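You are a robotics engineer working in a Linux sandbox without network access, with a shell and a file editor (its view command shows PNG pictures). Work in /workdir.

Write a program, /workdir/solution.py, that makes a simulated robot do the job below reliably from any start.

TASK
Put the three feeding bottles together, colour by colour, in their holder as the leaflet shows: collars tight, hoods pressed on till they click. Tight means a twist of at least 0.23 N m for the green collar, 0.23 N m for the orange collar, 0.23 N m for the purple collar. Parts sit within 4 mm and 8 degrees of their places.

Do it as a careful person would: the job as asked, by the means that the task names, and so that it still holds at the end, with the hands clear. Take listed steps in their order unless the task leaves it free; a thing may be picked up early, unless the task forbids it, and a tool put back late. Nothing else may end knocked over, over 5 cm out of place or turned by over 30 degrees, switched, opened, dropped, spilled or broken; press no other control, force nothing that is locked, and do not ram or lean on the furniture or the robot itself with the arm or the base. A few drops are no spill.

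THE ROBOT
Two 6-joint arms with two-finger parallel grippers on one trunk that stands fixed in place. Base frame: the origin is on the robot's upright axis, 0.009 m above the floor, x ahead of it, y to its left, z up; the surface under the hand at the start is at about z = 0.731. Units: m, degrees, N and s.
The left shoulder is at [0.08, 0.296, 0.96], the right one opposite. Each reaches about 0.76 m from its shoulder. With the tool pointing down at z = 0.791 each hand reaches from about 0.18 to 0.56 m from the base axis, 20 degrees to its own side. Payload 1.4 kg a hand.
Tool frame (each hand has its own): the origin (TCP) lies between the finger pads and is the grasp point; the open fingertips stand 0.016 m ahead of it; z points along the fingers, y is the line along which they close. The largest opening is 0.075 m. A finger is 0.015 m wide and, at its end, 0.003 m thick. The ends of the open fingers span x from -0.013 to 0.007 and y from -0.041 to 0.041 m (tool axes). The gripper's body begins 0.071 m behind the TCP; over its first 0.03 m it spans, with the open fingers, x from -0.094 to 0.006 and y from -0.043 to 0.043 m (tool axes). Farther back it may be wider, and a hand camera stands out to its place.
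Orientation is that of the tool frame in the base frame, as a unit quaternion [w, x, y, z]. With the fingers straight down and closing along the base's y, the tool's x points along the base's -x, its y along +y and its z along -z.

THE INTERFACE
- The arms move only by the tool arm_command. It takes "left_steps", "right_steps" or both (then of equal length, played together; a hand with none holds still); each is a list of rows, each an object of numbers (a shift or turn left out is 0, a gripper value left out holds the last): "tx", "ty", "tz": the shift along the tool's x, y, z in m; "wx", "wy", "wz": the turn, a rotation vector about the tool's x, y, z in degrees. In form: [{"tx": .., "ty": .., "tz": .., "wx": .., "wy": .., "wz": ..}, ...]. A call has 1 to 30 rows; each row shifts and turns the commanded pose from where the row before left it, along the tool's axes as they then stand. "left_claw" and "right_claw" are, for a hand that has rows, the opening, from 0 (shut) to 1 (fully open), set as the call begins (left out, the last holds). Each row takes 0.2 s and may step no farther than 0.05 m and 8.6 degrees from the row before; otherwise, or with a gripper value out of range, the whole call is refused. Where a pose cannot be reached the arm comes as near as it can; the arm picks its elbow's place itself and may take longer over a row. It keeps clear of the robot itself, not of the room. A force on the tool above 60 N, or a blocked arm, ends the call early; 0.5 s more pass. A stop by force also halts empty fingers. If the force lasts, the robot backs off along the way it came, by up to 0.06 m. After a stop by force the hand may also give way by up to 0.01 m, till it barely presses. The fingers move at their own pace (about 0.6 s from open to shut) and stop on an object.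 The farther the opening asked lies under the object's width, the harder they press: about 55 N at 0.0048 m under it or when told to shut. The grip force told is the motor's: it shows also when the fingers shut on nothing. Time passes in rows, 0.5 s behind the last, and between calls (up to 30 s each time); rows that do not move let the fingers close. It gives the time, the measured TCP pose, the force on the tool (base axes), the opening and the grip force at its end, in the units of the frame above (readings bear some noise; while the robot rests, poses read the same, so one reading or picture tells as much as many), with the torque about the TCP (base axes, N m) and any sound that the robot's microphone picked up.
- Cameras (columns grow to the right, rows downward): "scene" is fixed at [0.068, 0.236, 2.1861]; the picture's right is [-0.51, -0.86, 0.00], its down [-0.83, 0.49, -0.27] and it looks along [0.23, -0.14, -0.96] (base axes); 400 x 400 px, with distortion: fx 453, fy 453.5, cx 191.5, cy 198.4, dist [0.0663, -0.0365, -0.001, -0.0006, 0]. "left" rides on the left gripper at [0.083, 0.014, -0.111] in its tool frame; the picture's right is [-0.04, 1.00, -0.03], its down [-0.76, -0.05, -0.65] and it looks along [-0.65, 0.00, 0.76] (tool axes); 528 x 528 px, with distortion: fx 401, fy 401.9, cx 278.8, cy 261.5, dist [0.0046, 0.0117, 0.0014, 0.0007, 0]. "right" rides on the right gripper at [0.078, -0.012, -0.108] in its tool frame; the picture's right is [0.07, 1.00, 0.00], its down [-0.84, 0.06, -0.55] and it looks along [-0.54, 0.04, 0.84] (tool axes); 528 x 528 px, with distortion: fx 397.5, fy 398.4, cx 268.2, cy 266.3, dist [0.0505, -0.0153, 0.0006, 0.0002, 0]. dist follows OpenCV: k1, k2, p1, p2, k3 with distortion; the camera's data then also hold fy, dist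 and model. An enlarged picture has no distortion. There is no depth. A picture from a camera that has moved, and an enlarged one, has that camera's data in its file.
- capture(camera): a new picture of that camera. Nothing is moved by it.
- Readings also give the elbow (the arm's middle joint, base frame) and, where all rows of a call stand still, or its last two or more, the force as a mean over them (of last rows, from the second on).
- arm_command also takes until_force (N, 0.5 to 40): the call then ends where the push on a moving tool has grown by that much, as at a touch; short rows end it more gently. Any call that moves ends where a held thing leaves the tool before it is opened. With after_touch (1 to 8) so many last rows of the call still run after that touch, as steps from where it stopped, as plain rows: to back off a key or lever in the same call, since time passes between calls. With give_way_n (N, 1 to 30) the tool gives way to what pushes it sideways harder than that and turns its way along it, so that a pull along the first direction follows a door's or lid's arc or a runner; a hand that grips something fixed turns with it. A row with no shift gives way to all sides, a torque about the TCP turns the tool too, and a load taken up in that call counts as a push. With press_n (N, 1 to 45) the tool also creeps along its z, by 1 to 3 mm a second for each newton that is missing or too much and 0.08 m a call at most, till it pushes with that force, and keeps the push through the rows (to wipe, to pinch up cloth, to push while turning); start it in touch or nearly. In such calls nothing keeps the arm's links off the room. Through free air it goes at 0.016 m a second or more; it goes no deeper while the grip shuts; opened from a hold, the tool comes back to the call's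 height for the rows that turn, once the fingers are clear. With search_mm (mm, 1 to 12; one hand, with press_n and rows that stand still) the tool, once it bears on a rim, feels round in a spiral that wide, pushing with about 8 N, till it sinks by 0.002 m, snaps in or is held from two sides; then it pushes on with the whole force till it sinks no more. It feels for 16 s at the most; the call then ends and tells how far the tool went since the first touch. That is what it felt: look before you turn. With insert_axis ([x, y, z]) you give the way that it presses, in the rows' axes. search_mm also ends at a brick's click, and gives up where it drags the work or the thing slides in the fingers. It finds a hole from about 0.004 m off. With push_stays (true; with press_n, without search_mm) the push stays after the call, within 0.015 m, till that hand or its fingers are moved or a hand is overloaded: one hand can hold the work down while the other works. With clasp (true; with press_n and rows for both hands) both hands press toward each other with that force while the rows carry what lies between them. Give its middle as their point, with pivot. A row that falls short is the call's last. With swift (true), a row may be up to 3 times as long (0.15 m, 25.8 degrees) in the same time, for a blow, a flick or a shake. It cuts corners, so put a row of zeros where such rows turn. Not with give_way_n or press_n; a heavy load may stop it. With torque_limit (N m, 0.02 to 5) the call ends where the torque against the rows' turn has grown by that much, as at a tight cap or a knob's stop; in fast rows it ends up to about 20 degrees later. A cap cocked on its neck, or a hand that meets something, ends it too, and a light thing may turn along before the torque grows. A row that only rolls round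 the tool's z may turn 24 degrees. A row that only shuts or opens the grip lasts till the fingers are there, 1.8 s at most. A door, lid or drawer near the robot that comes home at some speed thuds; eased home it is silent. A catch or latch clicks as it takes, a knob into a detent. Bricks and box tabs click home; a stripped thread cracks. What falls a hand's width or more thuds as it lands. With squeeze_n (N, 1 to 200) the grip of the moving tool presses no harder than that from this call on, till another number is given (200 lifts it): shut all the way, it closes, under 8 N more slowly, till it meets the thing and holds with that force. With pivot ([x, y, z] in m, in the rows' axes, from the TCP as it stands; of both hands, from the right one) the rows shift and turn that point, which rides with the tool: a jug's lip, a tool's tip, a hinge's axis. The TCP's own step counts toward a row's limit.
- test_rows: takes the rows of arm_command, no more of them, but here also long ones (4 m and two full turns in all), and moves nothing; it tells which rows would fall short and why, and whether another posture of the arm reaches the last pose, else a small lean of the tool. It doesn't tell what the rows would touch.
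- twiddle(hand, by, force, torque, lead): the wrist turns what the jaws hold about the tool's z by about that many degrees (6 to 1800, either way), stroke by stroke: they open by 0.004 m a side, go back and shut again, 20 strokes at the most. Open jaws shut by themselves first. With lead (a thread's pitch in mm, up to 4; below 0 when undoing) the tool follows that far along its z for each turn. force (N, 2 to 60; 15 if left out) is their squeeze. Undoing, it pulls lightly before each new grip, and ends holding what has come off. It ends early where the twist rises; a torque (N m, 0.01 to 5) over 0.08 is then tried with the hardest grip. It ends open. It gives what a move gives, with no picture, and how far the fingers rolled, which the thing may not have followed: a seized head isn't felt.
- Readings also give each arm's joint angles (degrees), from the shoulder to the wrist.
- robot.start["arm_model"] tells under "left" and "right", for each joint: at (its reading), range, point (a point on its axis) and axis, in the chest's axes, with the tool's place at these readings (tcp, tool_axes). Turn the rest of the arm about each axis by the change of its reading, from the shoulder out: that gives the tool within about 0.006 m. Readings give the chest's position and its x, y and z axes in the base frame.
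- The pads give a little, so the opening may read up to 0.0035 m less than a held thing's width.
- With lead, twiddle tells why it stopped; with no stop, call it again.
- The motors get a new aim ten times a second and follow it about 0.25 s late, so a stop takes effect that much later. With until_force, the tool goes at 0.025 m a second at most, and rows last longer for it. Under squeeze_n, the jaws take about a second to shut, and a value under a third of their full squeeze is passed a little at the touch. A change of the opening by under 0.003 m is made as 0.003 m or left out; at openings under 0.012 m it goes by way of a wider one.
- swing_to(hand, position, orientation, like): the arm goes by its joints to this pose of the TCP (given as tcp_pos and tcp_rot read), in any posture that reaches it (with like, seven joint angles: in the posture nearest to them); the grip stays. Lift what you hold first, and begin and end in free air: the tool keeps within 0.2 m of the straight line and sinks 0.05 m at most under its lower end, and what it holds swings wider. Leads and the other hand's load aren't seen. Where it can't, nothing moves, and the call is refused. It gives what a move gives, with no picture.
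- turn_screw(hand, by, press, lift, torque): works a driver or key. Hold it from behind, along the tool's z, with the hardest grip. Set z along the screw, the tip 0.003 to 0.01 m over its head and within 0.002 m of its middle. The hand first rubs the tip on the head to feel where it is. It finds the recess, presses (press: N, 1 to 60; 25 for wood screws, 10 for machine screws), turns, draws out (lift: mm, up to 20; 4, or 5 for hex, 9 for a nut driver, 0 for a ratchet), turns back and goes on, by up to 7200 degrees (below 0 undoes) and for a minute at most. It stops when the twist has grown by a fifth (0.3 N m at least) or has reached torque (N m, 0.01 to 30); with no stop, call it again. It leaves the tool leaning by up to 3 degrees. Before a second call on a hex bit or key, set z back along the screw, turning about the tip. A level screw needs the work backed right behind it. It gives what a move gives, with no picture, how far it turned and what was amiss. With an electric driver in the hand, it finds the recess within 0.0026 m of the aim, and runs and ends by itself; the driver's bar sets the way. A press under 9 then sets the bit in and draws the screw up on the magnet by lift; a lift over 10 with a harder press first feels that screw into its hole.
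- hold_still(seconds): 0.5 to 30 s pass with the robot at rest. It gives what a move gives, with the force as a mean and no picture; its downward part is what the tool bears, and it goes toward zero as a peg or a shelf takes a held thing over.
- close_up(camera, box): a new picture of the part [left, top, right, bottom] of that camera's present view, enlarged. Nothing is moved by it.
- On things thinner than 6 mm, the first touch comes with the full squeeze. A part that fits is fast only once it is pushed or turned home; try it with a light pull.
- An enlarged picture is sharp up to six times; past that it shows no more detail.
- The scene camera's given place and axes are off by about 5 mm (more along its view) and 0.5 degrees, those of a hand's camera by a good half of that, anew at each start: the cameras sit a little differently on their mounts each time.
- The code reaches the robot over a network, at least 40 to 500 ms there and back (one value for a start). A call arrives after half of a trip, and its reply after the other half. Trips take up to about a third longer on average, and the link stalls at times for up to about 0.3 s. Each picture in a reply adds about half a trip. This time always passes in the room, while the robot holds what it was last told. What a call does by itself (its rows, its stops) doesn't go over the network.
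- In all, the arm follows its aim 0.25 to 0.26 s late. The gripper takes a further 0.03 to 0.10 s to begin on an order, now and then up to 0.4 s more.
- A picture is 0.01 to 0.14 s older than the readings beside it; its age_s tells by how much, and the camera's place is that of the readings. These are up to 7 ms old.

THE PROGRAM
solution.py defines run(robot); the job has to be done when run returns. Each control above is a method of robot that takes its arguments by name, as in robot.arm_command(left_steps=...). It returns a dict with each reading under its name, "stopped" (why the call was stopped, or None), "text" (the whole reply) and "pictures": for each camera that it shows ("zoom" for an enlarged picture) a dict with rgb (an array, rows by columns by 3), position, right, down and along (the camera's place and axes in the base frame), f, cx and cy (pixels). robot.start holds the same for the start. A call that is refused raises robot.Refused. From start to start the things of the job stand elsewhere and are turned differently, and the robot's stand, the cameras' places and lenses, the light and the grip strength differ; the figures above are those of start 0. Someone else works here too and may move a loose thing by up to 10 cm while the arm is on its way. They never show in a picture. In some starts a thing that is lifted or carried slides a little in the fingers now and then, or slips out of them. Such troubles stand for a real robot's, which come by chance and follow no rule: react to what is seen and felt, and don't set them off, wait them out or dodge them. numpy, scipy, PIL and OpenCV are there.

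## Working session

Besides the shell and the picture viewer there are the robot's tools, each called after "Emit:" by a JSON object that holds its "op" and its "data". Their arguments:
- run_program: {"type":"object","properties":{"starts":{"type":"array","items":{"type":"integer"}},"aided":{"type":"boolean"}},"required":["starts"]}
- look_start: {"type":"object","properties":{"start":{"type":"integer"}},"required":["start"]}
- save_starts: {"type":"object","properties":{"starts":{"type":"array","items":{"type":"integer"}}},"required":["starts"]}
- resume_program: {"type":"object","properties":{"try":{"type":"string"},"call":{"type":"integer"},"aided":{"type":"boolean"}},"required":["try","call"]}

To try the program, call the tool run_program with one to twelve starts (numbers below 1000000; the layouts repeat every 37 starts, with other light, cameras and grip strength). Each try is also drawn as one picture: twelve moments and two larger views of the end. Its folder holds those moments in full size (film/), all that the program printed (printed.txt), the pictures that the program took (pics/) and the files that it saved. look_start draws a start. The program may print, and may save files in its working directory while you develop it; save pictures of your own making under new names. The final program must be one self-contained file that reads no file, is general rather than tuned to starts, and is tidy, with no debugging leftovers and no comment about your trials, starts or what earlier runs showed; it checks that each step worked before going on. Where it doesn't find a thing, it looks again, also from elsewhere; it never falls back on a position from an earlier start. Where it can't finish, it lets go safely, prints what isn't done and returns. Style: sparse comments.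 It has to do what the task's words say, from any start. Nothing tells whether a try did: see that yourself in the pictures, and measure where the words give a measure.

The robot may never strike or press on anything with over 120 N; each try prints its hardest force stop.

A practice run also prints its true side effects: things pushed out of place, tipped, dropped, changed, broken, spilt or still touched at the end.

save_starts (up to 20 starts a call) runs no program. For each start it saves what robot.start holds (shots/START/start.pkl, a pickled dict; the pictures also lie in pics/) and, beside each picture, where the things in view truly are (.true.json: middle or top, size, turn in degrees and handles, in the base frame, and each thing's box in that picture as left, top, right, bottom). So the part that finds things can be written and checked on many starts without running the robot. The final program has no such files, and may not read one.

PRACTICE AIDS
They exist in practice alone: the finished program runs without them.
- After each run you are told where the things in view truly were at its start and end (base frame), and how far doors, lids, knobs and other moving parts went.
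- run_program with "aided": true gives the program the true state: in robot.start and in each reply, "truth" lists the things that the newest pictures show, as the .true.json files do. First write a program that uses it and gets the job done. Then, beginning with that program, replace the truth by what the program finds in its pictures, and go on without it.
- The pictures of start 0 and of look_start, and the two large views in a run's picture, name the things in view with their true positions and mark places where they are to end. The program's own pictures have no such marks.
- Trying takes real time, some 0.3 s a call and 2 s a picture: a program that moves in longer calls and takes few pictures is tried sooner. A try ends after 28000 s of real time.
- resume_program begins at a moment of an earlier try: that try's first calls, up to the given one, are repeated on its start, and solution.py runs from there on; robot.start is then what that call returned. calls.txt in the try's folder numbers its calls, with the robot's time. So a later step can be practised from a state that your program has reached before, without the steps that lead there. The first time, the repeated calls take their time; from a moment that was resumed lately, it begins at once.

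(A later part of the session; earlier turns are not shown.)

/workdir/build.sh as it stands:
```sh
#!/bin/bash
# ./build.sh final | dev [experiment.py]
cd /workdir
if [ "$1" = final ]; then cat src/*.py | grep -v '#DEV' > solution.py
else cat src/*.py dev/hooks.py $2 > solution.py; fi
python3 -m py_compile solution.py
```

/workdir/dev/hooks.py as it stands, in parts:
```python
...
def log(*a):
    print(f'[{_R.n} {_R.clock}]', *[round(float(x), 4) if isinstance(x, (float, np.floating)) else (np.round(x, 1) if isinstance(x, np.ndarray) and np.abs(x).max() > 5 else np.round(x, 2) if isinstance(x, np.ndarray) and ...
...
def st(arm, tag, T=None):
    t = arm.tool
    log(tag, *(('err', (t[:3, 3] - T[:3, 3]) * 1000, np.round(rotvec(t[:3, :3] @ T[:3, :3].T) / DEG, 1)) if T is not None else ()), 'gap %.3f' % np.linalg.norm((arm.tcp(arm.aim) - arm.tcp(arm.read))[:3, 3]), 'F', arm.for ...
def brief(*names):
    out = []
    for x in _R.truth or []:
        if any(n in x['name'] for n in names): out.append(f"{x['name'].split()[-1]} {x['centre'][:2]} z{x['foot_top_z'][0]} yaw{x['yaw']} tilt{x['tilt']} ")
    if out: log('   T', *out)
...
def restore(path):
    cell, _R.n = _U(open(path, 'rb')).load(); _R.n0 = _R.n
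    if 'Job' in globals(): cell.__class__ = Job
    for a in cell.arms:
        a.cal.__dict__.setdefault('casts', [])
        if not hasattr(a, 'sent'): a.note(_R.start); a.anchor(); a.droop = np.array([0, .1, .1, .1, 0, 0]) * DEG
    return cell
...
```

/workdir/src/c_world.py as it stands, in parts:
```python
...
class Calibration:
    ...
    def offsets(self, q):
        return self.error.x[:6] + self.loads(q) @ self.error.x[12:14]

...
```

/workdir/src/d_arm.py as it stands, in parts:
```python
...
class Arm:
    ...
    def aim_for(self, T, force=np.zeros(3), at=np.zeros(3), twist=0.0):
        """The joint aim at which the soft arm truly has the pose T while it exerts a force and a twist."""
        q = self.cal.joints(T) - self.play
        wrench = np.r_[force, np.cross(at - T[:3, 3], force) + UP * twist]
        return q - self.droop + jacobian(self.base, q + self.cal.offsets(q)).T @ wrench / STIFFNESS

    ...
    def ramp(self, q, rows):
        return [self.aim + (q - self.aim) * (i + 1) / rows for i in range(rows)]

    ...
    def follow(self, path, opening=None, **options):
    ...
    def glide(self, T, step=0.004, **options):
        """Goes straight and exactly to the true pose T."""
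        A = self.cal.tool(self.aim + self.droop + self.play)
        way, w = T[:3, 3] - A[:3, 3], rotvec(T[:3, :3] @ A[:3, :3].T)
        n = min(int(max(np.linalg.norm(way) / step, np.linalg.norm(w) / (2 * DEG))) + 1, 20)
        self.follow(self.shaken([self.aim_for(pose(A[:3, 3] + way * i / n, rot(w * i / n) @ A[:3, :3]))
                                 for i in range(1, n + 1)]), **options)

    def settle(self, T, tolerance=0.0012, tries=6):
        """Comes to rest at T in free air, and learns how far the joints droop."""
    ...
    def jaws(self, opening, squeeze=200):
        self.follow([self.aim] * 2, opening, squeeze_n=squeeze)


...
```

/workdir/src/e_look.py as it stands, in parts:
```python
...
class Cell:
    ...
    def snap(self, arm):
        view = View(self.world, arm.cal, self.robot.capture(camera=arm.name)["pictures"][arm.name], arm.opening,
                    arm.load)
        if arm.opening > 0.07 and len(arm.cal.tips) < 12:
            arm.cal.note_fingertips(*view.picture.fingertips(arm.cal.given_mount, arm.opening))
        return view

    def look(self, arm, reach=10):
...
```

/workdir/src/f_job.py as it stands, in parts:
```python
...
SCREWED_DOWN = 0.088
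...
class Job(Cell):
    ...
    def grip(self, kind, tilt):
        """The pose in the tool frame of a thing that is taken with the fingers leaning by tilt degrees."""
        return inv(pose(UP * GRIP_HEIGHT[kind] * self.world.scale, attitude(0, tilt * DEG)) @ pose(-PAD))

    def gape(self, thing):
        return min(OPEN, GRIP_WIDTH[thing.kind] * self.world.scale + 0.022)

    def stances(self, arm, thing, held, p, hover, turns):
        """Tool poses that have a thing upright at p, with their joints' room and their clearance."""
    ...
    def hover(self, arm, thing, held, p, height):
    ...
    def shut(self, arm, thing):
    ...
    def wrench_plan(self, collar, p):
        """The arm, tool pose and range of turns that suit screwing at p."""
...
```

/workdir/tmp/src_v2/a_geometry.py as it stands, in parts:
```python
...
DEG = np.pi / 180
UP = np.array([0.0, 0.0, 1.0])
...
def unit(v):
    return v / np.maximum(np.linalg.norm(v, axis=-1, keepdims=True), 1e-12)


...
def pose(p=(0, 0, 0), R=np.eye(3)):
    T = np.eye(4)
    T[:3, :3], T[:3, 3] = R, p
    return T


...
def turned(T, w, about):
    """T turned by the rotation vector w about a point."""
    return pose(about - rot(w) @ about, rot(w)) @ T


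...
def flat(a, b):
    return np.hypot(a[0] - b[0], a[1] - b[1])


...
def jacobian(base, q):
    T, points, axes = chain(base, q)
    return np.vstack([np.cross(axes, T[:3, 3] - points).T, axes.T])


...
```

```bash
cd /workdir; cat L T; cat dev/tw.py; cat dev/toy.py | head -150
```

```text
#!/bin/bash
cut -c1-260 /workdir/runs/$1/log.txt | sed "s/  */ /g; s/'//g; s/name: //; s/centre: //; s/\[ /[/g; s/ \]/]/g"
#!/bin/bash
# ./T run from to
./L $1 | awk -v a=$2 -v b=$3 '{n=substr($1,2)+0} n>=a && n<=b' | grep -v "${4:-settle}" | cut -c1-${W:-190}
import sys,re
for d in sys.argv[1:]:
    print('==',d); out=''
    for l in open(f'{d}/log.txt'):
        if 'wrench' in l and l[0]=='[': out+='\n'+l.strip()+' :'
        m=re.search(r'turn (\S+) f(\d+) l(-?\d+).*F \[(.*?)\] M \[(.*?)\]',l)
        if m: out+=' '+('' if m[2]=='18' else f'F{float(m[4].split()[2]):.0f}'+(f'L{m[3]}' if m[3]!='0' else '')+'=')+f'{float(m[5].split()[2]):.2f}'[1:]
        m=re.search(r'collar at (\S+)',l)
        if m: out+=f'<{float(m[1]):.1f}>'
    print(out.strip())
"""toy.py layout [event ...]   events: slip:kind:how(up|lie|inv)[:n]  move:kind  move:holder:nloads  slide:kind"""
import os; os.environ['OMP_NUM_THREADS']=os.environ['OPENBLAS_NUM_THREADS']='1'
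import sys,json,pickle,time,numpy as np,types
lay=int(sys.argv[1]); events=[e.split(':') for e in sys.argv[2:]]
d=f'/workdir/runs/toy{lay}'; os.makedirs(d,exist_ok=True); os.chdir(d)
S=types.ModuleType('sol'); sys.modules['sol']=S; exec(compile(open('/workdir/solution.py').read(),'/workdir/solution.py','exec'),S.__dict__)
S.checkpoint=lambda c,t: S.log('CHECKPOINT',t)
from sol import pose,rot,inv,apply,unit,UP,DEG,SHAPES,COLOURS,KINDS,chain,inverse,jacobian,rotvec,Rotation,flat,swing,turned,cv2,PAD
cv2.setNumThreads(0)
rng=np.random.default_rng(lay)
RGB={'green':(40,160,80),'orange':(230,120,30),'purple':(110,60,170),'cream':(225,205,150)}
class P:
    def __init__(s,kind,colour,T): s.kind,s.colour,s.T,s.shape,s.turn,s.on=kind,colour,T,SHAPES[kind],0,None
class Toy:
    class Refused(Exception): pass
    def __init__(t):
        t.start=st=pickle.load(open(f'/workdir/shots/{lay%37}/start.pkl','rb')); t.clock=0
        L={(x['name'],round(x['centre'][1],2)):x for f in('scene','left','right') for x in json.load(open(f'/workdir/shots/{lay%37}/pics/000_{f}.true.json'))['things']}.values()
        h=[x for x in L if 'holder' in x['name']][0]; t.s=s=h['size'][0]/.232; t.z=h['foot_top_z'][0]+.004; a=np.radians(h['yaw']); t.P=[]
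        for k,c in zip((-1,0,1),COLOURS): t.P.append(P('ring',c,pose(np.r_[np.array(h['centre'][:2])+k*.078*s*np.array([np.cos(a),np.sin(a)]),t.z+.0043*s])))
        for x in L:
            n=x['name'].split()
            if n[-1] in KINDS: t.P.append(P(n[-1],n[0].replace('silicone','cream'),pose(np.r_[x['centre'][:2],t.z])))
        for kind in KINDS:
            have=[p for p in t.P if p.kind==kind]
            for c in (['cream']*(3-len(have)) if kind=='nipple' else set(COLOURS)-{p.colour for p in have}):
                m=np.mean([p.T[:3,3] for p in have],0)
                q=min((q for q in m+rng.normal(size=(300,3))*[.03,.08,0] if all(flat(q,p.T[:3,3])>.07 for p in t.P)),key=lambda q:flat(q,m)); t.P.append(P(kind,c,pose(q)))
        t.trays=[np.mean([p.T[:3,3] for p in t.P if p.kind in ks],0) for ks in(KINDS[:2],KINDS[2:])]
        t.A={}
        for n in('left','right'):
            a=S.Arm(t,n); t.A[n]=types.SimpleNamespace(base=a.base,q=a.read,cmd=a.sent,mount=a.cal.given_mount,off=rng.normal(size=6)*[.7,.7,1,2,2,2]*DEG,open=.075,held=None,F=np.zeros(6),n=n)
        t.picks={k:0 for k in KINDS}
    def tool(t,a,q=None): return chain(a.base,(a.q if q is None else q)+a.off)[0]
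    def floor(t,x): return t.z if min(flat(x,c) for c in t.trays)<.17 else t.z-.004*t.s
    def support(t,p):
        x=p.T[:3,3]; b=[b for b in t.P if b is not p and b.kind==('ring' if p.kind=='bottle' else 'bottle') and flat(b.T[:3,3],x)<.012]
        if b and p.T[2,2]>.9: return b[0].T[2,3]+(S.SEAT[p.kind]-.0055*min(p.turn,500)/500)*t.s,b[0]
        return t.floor(x)+(p.shape.depth(p.T[:3,:3])-p.T[2,2]*p.shape.height/2)*t.s,None
    def reply(t,text='',stopped=None):
        r={'text':text,'stopped':stopped,'pictures':{},'clock':round(t.clock,1)}
        for n,a in t.A.items():
            T=chain(a.base,a.q)[0]; x,y,z,w=Rotation.from_matrix(T[:3,:3]).as_quat()
            r.update({n+'_tcp_pos':T[:3,3],n+'_tcp_rot':[w,x,y,z],n+'_gripper_width':a.open,n+'_force':a.F[:3],n+'_moment':a.F[3:],n+'_finger_force':0})
        return r
    def test_rows(t,**k): return t.reply()
    def hold_still(t,**k): return t.reply()
    def swing_to(t,hand,**k): a=t.A[hand]; a.cmd=chain(a.base,a.q)[0]; return t.reply()
    def event(t,*key):
        for e in events:
            if tuple(e[:2])==key and (len(e)<4 or t.picks[key[1]]>=int(e[3])): events.remove(e); return e
    def free(t,p,x,far):
        return next(q for q in (x+rng.uniform(-1,1,3)*[far,far,0]*(1+i/100) for i in range(999)) if all(flat(q,o.T[:3,3])>(.07 if p.kind!='bottle' else .09) for o in t.P if o is not p))
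    def rest(t,p):
        c=apply(p.T,p.shape.middle*t.s); ax=p.T[:3,2]; tilt=np.arccos(np.clip(ax[2],-1,1))/DEG
        to=0 if tilt<{'bottle':26,'hood':42,'nipple':48,'collar':62}[p.kind] else 113 if p.kind=='nipple' else 90 if tilt<135 else 180
        R=rot(swing(ax,unit(ax*[1,1,0])*np.sin(to*DEG)+UP*np.cos(to*DEG)))@p.T[:3,:3]; z0=p.T[2,3]-t.support(p)[0]
        p.T=pose(c-R@p.shape.middle*t.s,R); p.T[2,3],b=t.support(p); p.on=b
        if b: S.log('TOY seated',p.kind,flat(p.T[:3,3],b.T[:3,3])*1000,z0*1000,p.turn); p.T[:2,3]=b.T[:2,3]
        else: S.log('TOY rest',p.kind,tilt,to,z0*1000)
    def arm_command(t,**k):
        n='left' if 'left_steps' in k else 'right'; a=t.A[n]; text=''; assert 0<len(k[n+'_steps'])<=30
        if n+'_claw' in k:
            want=k[n+'_claw']*.075; T=t.tool(a)
            if a.held and want>a.open: t.rest(a.held); a.held=None
            if not a.held:
                for p in t.P[::-1]:
                    x=apply(inv(p.T)@T,PAD)/t.s; w=2*max([r for r in np.arange(0,.03,.0002) for dz in(-.005,0,.005) if p.shape.inside(np.array([r,0,x[2]+dz]))],default=0)*t.s
                    if p.kind!='ring' and np.hypot(*x[:2])<.012 and want<w<a.open+.002: a.held,want=p,w; y=apply(inv(T),apply(p.T,UP*x[2]*t.s))[1]
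                if a.held:
                    a.H=inv(T)@a.held.T; a.H[1,3]-=y; t.picks[a.held.kind]+=1; a.rows=0
                a.open=want
        qs=[inverse(a.base,a.cmd)]
        for row in k[n+'_steps']:
            v=np.array([row[c] for c in('tx','ty','tz','wx','wy','wz')]); lim=3 if k.get('swift') else 1
            if np.linalg.norm(v[:3])>.05*lim or np.linalg.norm(v[3:])>8.6*lim: raise t.Refused('long row')
            a.cmd=a.cmd@pose(v[:3],rot(v[3:]*DEG)); qs.append(inverse(a.base,a.cmd))
        for q in [(x+2*y+z)/4 for x,y,z in zip(qs[1:],qs[2:],qs[3:])]+qs[-1:]:
            a.q=q; t.clock+=.2; a.F=np.zeros(6); p=a.held
            if p:
                old=p.T; z,b=t.support(p); f=0; at=(t.tool(a)@a.H)[:3,3]
                if at[2]<z:
                    for _ in range(8):
                        T=t.tool(a); X=T@a.H; J=jacobian(a.base,a.q+a.off); J[:3]+=np.cross(J[3:].T,X[:3,3]-T[:3,3]).T
                        e=np.r_[(b.T[:2,3] if b else old[:2,3])-X[:2,3],z-X[2,3],swing(X[:3,2],UP)[:2]]; J=J[:5]
                        if not b: e,J=e[2:3],J[2:3]
                        f=np.linalg.solve(J/S.STIFFNESS@J.T,e+J@(a.q-q)); a.q=q+J.T@f/S.STIFFNESS
                    a.F[2]=f[2] if b else f[0]
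                p.T=t.tool(a)@a.H
                if b and p.kind=='collar' and a.F[2]>6:
                    p.turn=min(500,p.turn-rotvec(p.T[:3,:3]@old[:3,:3].T)[2]/DEG); a.F[5]=.008*a.F[2] if p.turn>497 else .03
                if b and p.kind=='hood' and a.F[2]>12 and not p.turn: text='heard: snap'; p.turn=1e-9
                a.rows+=p.T[2,3]>z+.01
                if a.rows>25:
                    if t.event('slide',p.kind): a.H=turned(a.H,np.array([0,.15,0]),PAD)@pose([.002,0,-.004])
                    e=t.event('slip',p.kind)
                    if e:
                        R=rot(UP*rng.uniform(0,7))@rot([0,{'up':0,'lie':95,'inv':180}[e[2]]*DEG,0]); p.T=pose(t.free(p,p.T[:3,3],.04)-R@p.shape.middle,R); t.rest(p); a.held=None; a.open=0
                        return t.reply('the held thing left the tool','the held thing left the tool')
            T=t.tool(a); B=S.hand_balls(a.open); X=apply(T,B[:,:3])
            for o in t.P:
                if o is p or np.linalg.norm(o.T[:3,3]-T[:3,3])>.3: continue
                x=apply(inv(o.T),X)/t.s
                if o.shape.inside(x).any(): S.log('TOY HIT',n,o.colour,o.kind); t.hits=getattr(t,'hits',0)+1
                if o.kind!='ring' and not o.on and np.linalg.norm(apply(o.T,UP*o.shape.height)-T[:3,3])<.09 and t.event('move',o.kind): o.T=pose(t.free(o,o.T[:3,3],.07)); t.rest(o)
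            for e in events:
                if e[:2]==['move','holder'] and sum(t.picks.values())>int(e[2]):
                    events.remove(e); M=pose([-.06,.01,0])@turned(np.eye(4),UP*.15,t.P[1].T[:3,3])
                    for o in t.P:
                        if o.kind=='ring' or o.on and o is not p: o.T=M@o.T
        t.clock+=.7
        return t.reply(text)
    def capture(t,camera):
        a=t.A[camera]; pic=dict(t.start['pictures'][camera]); C=chain(a.base,a.q)[0]@a.mount
        pic.update(position=C[:3,3],right=C[:3,0],down=C[:3,1],along=C[:3,2]); Pc=S.Picture(pic,a.mount,a.open,1); V=inv(t.tool(a)@a.mount)
        img=np.full((1056,1056,3),(180,190,188),np.uint8); Q=[]
        for p in t.P:
            if np.abs(Pc.project(apply(V,p.T[:3,3]))-264).max()>600: continue
            pr=p.shape.p; m=np.maximum(1,np.linalg.norm(np.diff(pr,axis=0),axis=1)//.006).astype(int); at=np.r_[np.concatenate([i+np.arange(k)/k for i,k in enumerate(m)]),len(m)]
            an=np.linspace(0,2*np.pi,33); G=p.shape.points(np.repeat(at,33),np.tile(an,len(at))).reshape(len(at),33,3)*t.s; G=apply(p.T,G)
            if a.held is p and p.kind=='nipple': G=apply(t.tool(a),apply(inv(t.tool(a)),G)*[1,.8,1])
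            G=apply(V,G); q=np.stack([G[:-1,:-1],G[:-1,1:],G[1:,1:],G[1:,:-1]],2).reshape(-1,4,3); N=unit(np.cross(q[:,2]-q[:,0],q[:,3]-q[:,1])); c=q.mean(1)
            col=np.where(np.repeat(p.shape.paint[at[:-1].astype(int)],32)[:,None],RGB[p.colour],(150,150,155))*(.75+.25*(N@V[:3,2]))[:,None]
            for i in np.flatnonzero(((N*c).sum(1)<0)&(q[:,:,2].min(1)>.02)): Q.append((-np.linalg.norm(c[i]),q[i],col[i]))
        for sd in(1,-1): Q.append((-.13,apply(inv(a.mount),(S.FINGER+[0,a.open/2,0])*[1,sd,1]),np.array([30,30,30])))
        Q.sort(key=lambda x:x[0]); px=np.int32((Pc.project(np.vstack([q for _,q,_ in Q]))*2+.5)*16); i=0
        for _,q,col in Q: cv2.fillConvexPoly(img,cv2.convexHull(px[i:i+len(q)]),col.tolist(),8,4); i+=len(q)
        pic['rgb']=np.uint8(np.clip(cv2.GaussianBlur(cv2.resize(img,(528,528),interpolation=cv2.INTER_AREA),(0,0),.7)+rng.normal(size=(528,528,1)),0,255))
        if os.environ.get('PICS'): cv2.imwrite(f'{S._R.n:04d}.png',pic['rgb'][...,::-1])
        return {'text':'','stopped':None,'pictures':{camera:pic}}
if not hasattr(S,'log'): S.log=lambda *a: None
t=Toy(); t0=time.time(); S.run(t)
ok=all(p.on and (p.kind=='nipple' or p.on.colour==p.colour) and (p.kind!='collar' or p.turn>490) and (p.kind!='hood' or p.turn>0) for p in t.P[3:])
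print('toy',sys.argv[1:],'OK' if ok else 'FAILED','hits',getattr(t,'hits',0),'clock',round(t.clock),'real',round(time.time()-t0),'unused',events)
```

```bash
cd /workdir; ls runs/026_start36; ls runs/026_start36/film; ls runs/026*/ -d; python3 dev/tw.py runs/026_start36 | head -80
```

```text
calls.pkl
calls.txt
ck_135_bottle.pkl
ck_207_nipple.pkl
ck_273_collar.pkl
ck_547_tight.pkl
ck_556_trouble.pkl
ck_618_trouble.pkl
ck_633_trouble.pkl
ck_65_survey.pkl
ck_679_hood.pkl
film
film.png
kept.pkl
log.txt
pics
printed.txt
solution.py
00_0s.png
01_51s.png
02_100s.png
03_163s.png
04_255s.png
05_406s.png
06_563s.png
07_740s.png
08_914s.png
09_1128s.png
10_1388s.png
11_1677s.png
runs/026_start0/
runs/026_start12/
runs/026_start19/
runs/026_start20/
runs/026_start36/
runs/026_start7/
== runs/026_start36
[273 675.6] wrench right 10 60 -60 0.4289 : .03<93.4> .05<92.1> .03<90.8> .02<89.4> .06 F45=.06 F48=.13 F50=.26 F48=.26 F48=.29<88.2> .17 F49=.32 F48=.30 F48=.26 F48=.31 F47=.30<88.0> .13 F48=.33 F46=.28 F46=.30 F46=.33 F47=.32<88.1> .13 F24L7=.21 F26L7=.19 F24L7=.18 F24L7=.14 F24L7=.18<88.4> .13 F24L9=.35 F24L9=.32 F26L9=.25 F25L9=.18 F24L9=.18<87.9>
[391 956.3] wrench left 10 60 -60 0.4629 : .01<92.4> .02<91.0> .02<89.6> .03<88.4> .04 F46=.02 F47=.12 F44=.20 F49=.24 F49=.26<87.8> .14 F51=.32 F50=.31 F50=.31 F51=.31 F50=.35<88.5>
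[463 1134.1] wrench left 10 60 -60 0.4205 : .03<92.8> .03<91.6> .04<90.4> .07<88.8> .04 F44=.06 F44=.11 F49=.23 F44=.27 F49=.30<88.1> .14 F49=.28 F50=.32 F50=.28 F49=.29 F47=.30<87.9> .17 F50=.32 F50=.30 F50=.35 F49=.34 F48=.27<87.4>
```

View /workdir/runs/026_start36/film.png

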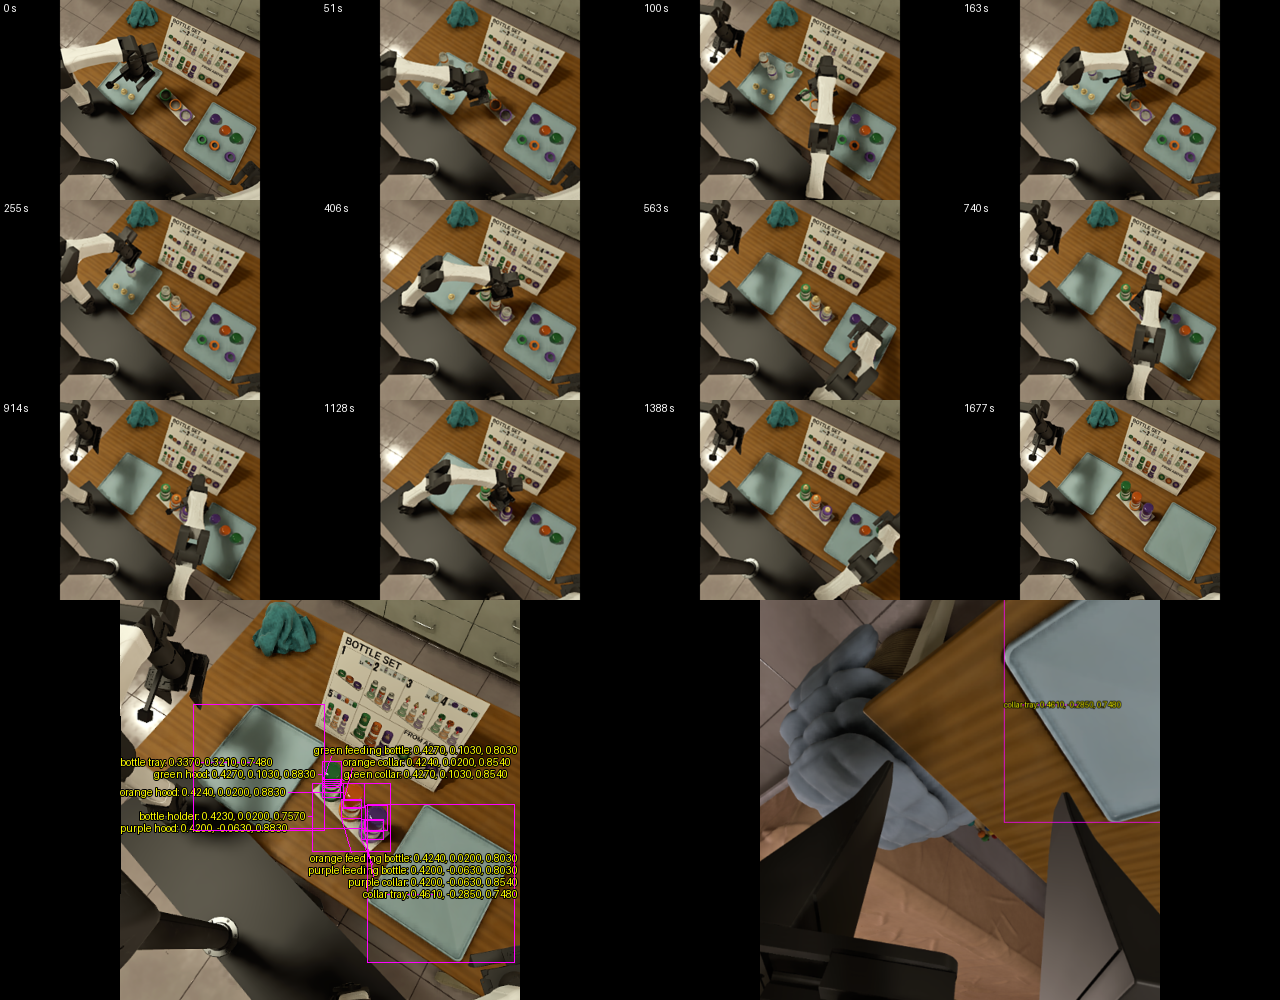

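```bash
cd /workdir; cat runs/026_start36/printed.txt; ls start0/pics; python3 -c "
import json
d=json.load(open('shots/36/pics/000_scene.true.json'))
for t in d['things']: print(t)
print([k for k in d if k!='things'])
"
```

```text
the green hood isn't where it was
the orange hood doesn't go down into its place
the orange hood doesn't go down into its place
000_left.json
000_left.png
000_right.json
000_right.png
000_scene.json
000_scene.png
{'name': 'bottle holder', 'centre': [0.423, 0.018, 0.757], 'size': [0.247, 0.081, 0.032], 'yaw': -92.0, 'tilt': 0, 'foot_top_z': [0.741, 0.773], 'box': [192, 175, 270, 251]}
{'name': 'green feeding bottle', 'centre': [0.463, 0.273, 0.799], 'size': [0.053, 0.053, 0.106], 'yaw': -126.0, 'tilt': 0, 'foot_top_z': [0.746, 0.852], 'box': [174, 124, 188, 142]}
{'name': 'silicone nipple', 'centre': [0.258, 0.354, 0.768], 'size': [0.04, 0.04, 0.044], 'yaw': -79.0, 'tilt': 0, 'foot_top_z': [0.746, 0.79], 'box': [106, 166, 119, 179]}
{'name': 'orange feeding bottle', 'centre': [0.401, 0.432, 0.799], 'size': [0.053, 0.053, 0.106], 'yaw': 132.0, 'tilt': 0, 'foot_top_z': [0.746, 0.852], 'box': [121, 123, 134, 133]}
{'name': 'silicone nipple', 'centre': [0.27, 0.295, 0.768], 'size': [0.04, 0.04, 0.044], 'yaw': -164.0, 'tilt': 0, 'foot_top_z': [0.746, 0.79], 'box': [122, 177, 135, 190]}
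{'name': 'purple feeding bottle', 'centre': [0.379, 0.333, 0.799], 'size': [0.053, 0.053, 0.106], 'yaw': -60.0, 'tilt': 0, 'foot_top_z': [0.746, 0.852]}
{'name': 'silicone nipple', 'centre': [0.28, 0.239, 0.768], 'size': [0.04, 0.04, 0.044], 'yaw': -17.0, 'tilt': 0, 'foot_top_z': [0.746, 0.79], 'box': [136, 187, 149, 200]}
{'name': 'green collar', 'centre': [0.383, -0.218, 0.756], 'size': [0.052, 0.052, 0.021], 'yaw': 29.0, 'tilt': 0, 'foot_top_z': [0.746, 0.767], 'box': [273, 269, 294, 290]}
{'name': 'green hood', 'centre': [0.514, -0.339, 0.77], 'size': [0.053, 0.053, 0.048], 'yaw': 18.0, 'tilt': 0, 'foot_top_z': [0.746, 0.794], 'box': [338, 265, 364, 288]}
{'name': 'orange collar', 'centre': [0.408, -0.285, 0.756], 'size': [0.052, 0.052, 0.021], 'yaw': -5.0, 'tilt': 0, 'foot_top_z': [0.746, 0.767], 'box': [298, 281, 319, 301]}
{'name': 'orange hood', 'centre': [0.507, -0.273, 0.77], 'size': [0.053, 0.053, 0.048], 'yaw': 52.0, 'tilt': 0, 'foot_top_z': [0.746, 0.794], 'box': [318, 250, 342, 272]}
{'name': 'purple collar', 'centre': [0.42, -0.38, 0.756], 'size': [0.052, 0.052, 0.021], 'yaw': 133.0, 'tilt': 0, 'foot_top_z': [0.746, 0.767], 'box': [329, 303, 351, 324]}
{'name': 'purple hood', 'centre': [0.518, -0.195, 0.77], 'size': [0.053, 0.053, 0.048], 'yaw': -178.0, 'tilt': 0, 'foot_top_z': [0.746, 0.794], 'box': [298, 227, 321, 249]}
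{'name': 'bottle tray', 'centre': [0.337, 0.321, 0.748], 'size': [0.275, 0.332, 0.014], 'yaw': -77.0, 'tilt': 0, 'foot_top_z': [0.741, 0.755], 'box': [74, 124, 204, 230]}
{'name': 'collar tray', 'centre': [0.461, -0.285, 0.748], 'size': [0.275, 0.332, 0.014], 'yaw': -79.0, 'tilt': 0, 'foot_top_z': [0.741, 0.755], 'box': [247, 204, 394, 362]}
{'name': 'bottle set leaflet', 'centre': [0.691, 0.114, 0.874], 'size': [0.42, 0.193, 0.265], 'yaw': -78.0, 'tilt': 0, 'foot_top_z': [0.741, 1.007], 'box': [195, 31, 371, 192]}
['time_s']
```

```bash
cd /workdir; python3 dev/tw.py runs/026_start20 runs/026_start12; ls runs/026_start20 runs/026_start12; ./L 026_start20 | grep -n "turn.* l[1-9-]" | head -60 | cut -c1-200
```

```text
== runs/026_start20
[331 797.1] wrench left 20 60 -60 0.5145 : .04<94.0> .05<92.9> .03<91.3> .02<90.1> .07 F42=.06 F44=.02 F43=.03 F43=.04 F43=.00<88.8> .16 F43=.22 F41=.31 F41=.34 F45=.27 F43=.29<88.2>
[403 976.7] wrench left 10 60 -60 0.4768 : .05<93.6> .05<93.3> .07<91.2> .03<90.1> .03 F45=.01 F48=.04 F48=.09 F47=.09 F48=.06<88.3> .16 F47=.29 F48=.35 F50=.34 F47=.36 F50=.33<87.6>
[471 1143.5] wrench left 10 60 -60 0.4494 : .05<93.4> .06<92.3> .10<90.8> .06<89.4> .05 F44=.04 F47=.04 F48=.04 F48=.08 F50=.04<88.3> .14 F46=.30 F50=.33 F50=.37 F49=.35 F51=.36<87.3>
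== runs/026_start12
[291 728.5] wrench right 10 60 -60 0.4616 : .07<92.3> .05<90.9> .08<89.0> .08<87.8> .15 F48=.29 F47=.28 F48=.30 F46=.34 F48=.31<87.1> .19 F47=.28 F46=.29 F48=.34 F46=.38 F46=.34<88.0>
[361 902.6] wrench left 10 60 -60 0.4531 : .06<91.9> .02<90.3> .04<89.1> .08<87.9> .17 F50=.30 F53=.28 F50=.32 F52=.27 F49=.29<87.9> .13 F51=.31 F51=.32 F52=.29 F52=.32 F51=.35<87.6>
[433 1085.2] wrench left 10 60 -60 0.3976 : .04<91.8> .04<90.5> .04<89.3> .05<87.9> .15 F48=.29 F49=.24 F40=0.09 F41=.24 F41=.31<87.4> .11 F51=.29 F52=.33 F51=.32 F52=.32 F52=.33<87.9> .19 F50=.34 F52=.34 F52=.31 F53=.34 F52=.31<87.9>
runs/026_start12:
calls.pkl
calls.txt
ck_144_bottle.pkl
ck_219_nipple.pkl
ck_291_collar.pkl
ck_515_tight.pkl
ck_541_trouble.pkl
ck_585_trouble.pkl
ck_636_hood.pkl
ck_71_survey.pkl
film
film.png
kept.pkl
log.txt
pics
printed.txt
solution.py

runs/026_start20:
calls.pkl
calls.txt
ck_117_trouble.pkl
ck_169_bottle.pkl
ck_237_nipple.pkl
ck_331_collar.pkl
ck_539_tight.pkl
ck_576_trouble.pkl
ck_690_trouble.pkl
ck_82_survey.pkl
ck_881_trouble.pkl
ck_902_hood.pkl
film
film.png
kept.pkl
log.txt
pics
printed.txt
solution.py
```

```bash
cd /workdir; W=230 ./T 026_start36 335 392 | grep -v "view\|misfit"
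```

```text
[335 830.5] turn -52 f52 l0 err [-6. -1. -15.4] [-0.6 2. 2.8] gap 0.139 F [-2.2 -2.6 48.3] M [0.45 -0.43 0.26] open 51.0 58.7
[336 832.3] turn -56 f52 l0 err [-5.9 -1. -15.5] [-0.5 1.9 2.7] gap 0.139 F [-1.7 -2.1 47.5] M [0.28 -0.36 0.31] open 51.0 58.6
[337 834.1] turn -60 f52 l0 err [-5.6 -1. -15.5] [-0.5 1.8 3.] gap 0.139 F [-0.8 -0.7 46.9] M [0.09 -0.21 0.3] open 51.0 58.6
[341 841.0] total 702 collar at 87.9528
[341 841.0] T holder [0.423, 0.019] z0.741 yaw-92.0 tilt0 bottle [0.419, -0.065] z0.75 yaw114.0 tilt0 collar [0.419, -0.065] z0.843 yaw159.0 tilt0 
[345 854.3] shut 0.0514 gap 0.005 F [0. 0.3 -0.5] M [-0.07 0.02 -0.02] open 50.9 58.6
[347 860.0] turn -40 f18 l0 err [-1.3 0.2 -5.7] [-0.1 0.6 1.8] gap 0.047 F [0.4 -1.2 15.1] M [0.1 0.07 0.13] open 50.9 59.6
[349 864.5] turn -44 f52 l0 err [-5.4 -1.8 -16.3] [-0.8 1.8 2.8] gap 0.137 F [-0.6 -0.7 48.] M [0.32 -0.19 0.33] open 50.9 58.7
[350 866.3] turn -48 f52 l0 err [-5.5 -1.6 -16.3] [-0.8 1.9 2.7] gap 0.137 F [-1.6 -1.7 45.6] M [0.31 -0.28 0.28] open 50.9 58.4
[351 868.1] turn -52 f52 l0 err [-5.2 -1.1 -16.3] [-0.8 1.9 2.7] gap 0.137 F [0. -1.6 46.5] M [0.28 -0.21 0.3] open 50.9 59.4
[352 869.9] turn -56 f52 l0 err [-5.2 -1.2 -16.3] [-0.7 1.9 2.7] gap 0.137 F [-1.7 -2.1 45.5] M [0.29 -0.29 0.33] open 50.9 58.8
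[353 871.6] turn -60 f52 l0 err [-5.1 -1.2 -16.3] [-0.8 2. 2.6] gap 0.137 F [-1.2 -1.4 47.2] M [0.31 -0.34 0.32] open 50.9 58.5
[357 878.6] total 819 collar at 88.1246
[357 878.6] T holder [0.423, 0.019] z0.741 yaw-92.0 tilt0 bottle [0.419, -0.064] z0.75 yaw-6.0 tilt0 collar [0.419, -0.064] z0.843 yaw39.0 tilt0 
[359 886.5] shut 0.0514 gap 0.003 F [-0.3 0.5 0.2] M [-0.02 0. 0.02] open 50.9 58.7
[361 892.1] turn -40 f18 l0 err [-1.07 -0.18 -2.8] [-0.2 0.3 2.1] gap 0.049 F [0.3 0.1 18.] M [-0.05 0.06 0.13] open 50.9 58.6
[364 898.9] turn -44 f28 l7 err [-1.6 0.4 -5.] [0.5 1. 1.7] gap 0.076 F [-1.2 -2.1 24.] M [0.28 -0.11 0.21] open 50.9 59.2
[365 900.7] turn -48 f28 l7 err [-1.3 0.2 -5.1] [0.1 0.9 1.8] gap 0.076 F [-1.4 -1.7 26.1] M [0.26 -0.09 0.19] open 50.9 59.3
[366 902.5] turn -52 f28 l7 err [-1.3 -0.3 -5.1] [-0. 0.5 1.9] gap 0.076 F [-0.5 -0.6 23.8] M [0.21 -0.17 0.18] open 50.9 58.9
[367 904.3] turn -56 f28 l7 err [-1.7 0.5 -5.2] [-0.3 0.3 1.9] gap 0.076 F [-1.3 -1.5 24.2] M [0.19 -0.17 0.14] open 50.9 58.9
[368 906.1] turn -60 f28 l7 err [-1.68 0.98 -4.99] [-0.3 0.2 2.2] gap 0.077 F [-1.4 -1. 24.2] M [0.22 -0.03 0.18] open 50.9 58.9
[373 915.4] total 936 collar at 88.4197
[373 915.4] T holder [0.423, 0.019] z0.741 yaw-92.0 tilt0 bottle [0.419, -0.064] z0.75 yaw-126.0 tilt0 collar [0.419, -0.064] z0.843 yaw-80.0 tilt0 
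[375 923.2] shut 0.0514 gap 0.003 F [-0.3 0.6 0.] M [0.02 -0.04 0.02] open 50.9 59.1
[377 928.8] turn -40 f18 l0 err [-1.56 0.13 -2.7] [-0.2 0.4 2.1] gap 0.049 F [-0.4 -1.2 18.] M [-0.07 0. 0.13] open 50.9 58.6
[380 935.5] turn -44 f28 l9 err [-1.43 0.57 -4.76] [0.6 1.3 2.5] gap 0.075 F [-1.5 -1.1 24.2] M [0.31 -0.14 0.35] open 50.9 59.3
[381 937.3] turn -48 f28 l9 err [-1.59 0.32 -4.96] [0.3 0.8 2.7] gap 0.075 F [-0.9 -2.3 24.3] M [0.32 -0.11 0.32] open 50.9 59.1
[382 939.1] turn -52 f28 l9 err [-2.2 0.4 -5.5] [-0.4 0.9 2.8] gap 0.074 F [-0.1 -1.2 26.2] M [0.2 -0.02 0.25] open 50.9 59.1
[383 940.8] turn -56 f28 l9 err [-1.74 1.13 -4.76] [-0.4 0.3 2.1] gap 0.076 F [-2.9 -1. 24.7] M [0.15 -0.03 0.18] open 50.9 58.5
[384 942.6] turn -60 f28 l9 err [-1.73 2.19 -4.76] [-0.5 0.3 2.1] gap 0.076 F [-2.1 -0.6 24.3] M [0.15 -0.1 0.18] open 50.9 59.5
[389 951.7] total 1053 collar at 87.9035
[389 951.7] T holder [0.423, 0.019] z0.741 yaw-93.0 tilt0 bottle [0.419, -0.064] z0.75 yaw116.0 tilt0 collar [0.419, -0.064] z0.843 yaw160.0 tilt0 
[391 956.3] wrench left 10 60 -60 0.4629
[391 956.3] hover left orange collar [0.425 0.015 0.842] 0.9382 [-38.5 47.5 63.3 61.7 -4.7 -29.5]
```

```bash
cd /workdir; grep -l "lean" runs/0*/log.txt; ls tmp/*.py | head -80
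```

```text
tmp/e1.py
tmp/e2.py
tmp/e3.py
tmp/ed.py
tmp/x.py
```

```bash
cd /workdir; cat > tmp/x.py <<'EOF'


def trial(self, stack, force, along, lean0=6.5, dl=0.5):
    world, (ring, bottle, _, collar) = self.world, stack[:4]
    rise = UP * (SCREWED_DOWN - 0.001) * world.scale
    arm, tilt, first, last = self.wrench_plan(collar, bottle.p + rise)
    log('wrench', arm.name, tilt, first, last, flat(bottle.p, arm.base))
    held = self.grip("collar", tilt)
    self.hover(arm, collar, held, bottle.p + rise, 0.065)
    self.look(arm)
    brief(str(collar), collar.colour + ' feed', 'holder')
    T = self.stances(arm, collar, held, bottle.p + rise, 0, [0])[0][0]
    foot = bottle.p
    rings = self.parts['ring']
    toward = unit((rings[1 if ring is not rings[1] else 0].p - ring.p) * [1, 1, 0])
    def at(turn, lean=0):
        A = turned(T, UP * turn * DEG, foot)
        return pose(UP * 0.023 * np.sin(lean * DEG)) @ turned(A, np.cross(UP, toward) * lean * DEG, foot + UP * 0.012)
    def aim(turn, force, lean=0):
        return arm.aim_for(at(turn, lean), -UP * force, foot + toward * 0.023 * min(1, lean / 2))
    turns = np.arange(last + 20, first - 19, 5)
    al = np.array([abs(at(x)[:3, 1] @ toward) for x in turns])
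    start = turns[np.argmax(al if along else -al)] + 20
    log('start', start, al.max(), al.min())
    arm.glide(pose(UP * 0.03) @ at(start), 0.006)
    arm.settle(at(start), 0.002)
    self.shut(arm, collar)
    arm.follow(arm.ramp(aim(start, force), 10) + [aim(start, force, x) for x in np.linspace(0, lean0, 8)[1:]])
    st(arm, 'leaned', at(start, lean0))
    for i in range(1, 14):
        x, lean = start - 3 * i, lean0 + dl * i
        arm.follow(arm.ramp(aim(x, force, lean), 2) + [aim(x, force, lean)] * 2)
        w = np.linalg.solve(jacobian(arm.base, arm.read + arm.cal.offsets(arm.read)).T, jacobian(arm.base, arm.read).T @ np.r_[arm.force, arm.moment])
        axis = (arm.tool @ held)[:3, 2]
        st(arm, f'turn {x} f{force} l{lean} tw {w[3:] @ axis:.2f} real lean {np.arccos(axis[2]) / DEG:.1f}', at(x, lean))
        if arm.moment[2] > 0.55:
            break
    self.snap(arm); brief(str(collar), collar.colour + ' feed', 'holder')
    arm.follow([aim(x + 3, force, y) for y in np.linspace(lean, 0, 8)])
    arm.follow(arm.ramp(aim(x + 3, 2), 8))
    arm.glide(at(x + 3))
    arm.jaws(self.gape(collar))
    self.snap(arm); brief(str(collar), collar.colour + ' feed', 'holder')
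    self.rise(arm, 0.065)


def experiment(robot):
    job = restore('/workdir/runs/026_start36/ck_547_tight.pkl')
    trial(job, job.stacks[0], 35, True)
    trial(job, job.stacks[1], 35, False)
    trial(job, job.stacks[2], 25, True)
EOF
./build.sh dev tmp/x.py
```

```text
(no output)
```

Emit:
{"op": "resume_program", "data": {"try": "026_start36", "call": 547, "aided": true}}

```text
start 36: the program ran to its end; ended at 1522 s after 86 calls; force stops 0; side effects: none; picture: runs/027_start36/film.png
truly, at the start (base frame, m): bottle holder middle [0.423, 0.018, 0.757], turned -92.0 degrees; green feeding bottle middle [0.463, 0.273, 0.799], turned -126.0 degrees; silicone nipple middle [0.258, 0.354, 0.768], turned -79.0 degrees; orange feeding bottle middle [0.401, 0.432, 0.799], turned 132.0 degrees; silicone nipple middle [0.27, 0.295, 0.768], turned -164.0 degrees; purple feeding bottle middle [0.379, 0.333, 0.799], turned -60.0 degrees; silicone nipple middle [0.28, 0.239, 0.768], turned -17.0 degrees; green collar middle [0.383, -0.218, 0.756], turned 29.0 degrees; green hood middle [0.514, -0.339, 0.77], turned 18.0 degrees; orange collar middle [0.408, -0.285, 0.756], turned -5.0 degrees; orange hood middle [0.507, -0.273, 0.77], turned 52.0 degrees; purple collar middle [0.42, -0.38, 0.756], turned 133.0 degrees; purple hood middle [0.518, -0.195, 0.77], turned -178.0 degrees; bottle tray middle [0.337, 0.321, 0.748], turned -77.0 degrees; collar tray middle [0.461, -0.285, 0.748], turned -79.0 degrees; bottle set leaflet middle [0.691, 0.114, 0.874], turned -78.0 degrees
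truly, at the end (base frame, m): bottle holder middle [0.423, 0.02, 0.757], turned -93.0 degrees; green feeding bottle middle [0.428, 0.103, 0.803], turned -77.0 degrees; silicone nipple middle [0.428, 0.102, 0.874], turned -90.0 degrees; orange feeding bottle middle [0.423, 0.019, 0.803], turned -95.0 degrees; silicone nipple middle [0.423, 0.019, 0.874], turned 63.0 degrees; purple feeding bottle middle [0.418, -0.063, 0.803], turned 79.0 degrees; silicone nipple middle [0.418, -0.063, 0.874], turned 133.0 degrees; green collar middle [0.428, 0.103, 0.854], turned -52.0 degrees; green hood middle [0.514, -0.339, 0.77], turned 18.0 degrees; orange collar middle [0.423, 0.019, 0.854], turned 0.0 degrees; orange hood middle [0.507, -0.273, 0.77], turned 52.0 degrees; purple collar middle [0.418, -0.063, 0.854], turned 124.0 degrees; purple hood middle [0.518, -0.195, 0.77], turned -178.0 degrees; collar tray middle [0.461, -0.285, 0.748], turned -79.0 degrees; bottle tray middle [0.337, 0.321, 0.748], turned -77.0 degrees; bottle set leaflet middle [0.691, 0.114, 0.874], turned -78.0 degrees
```

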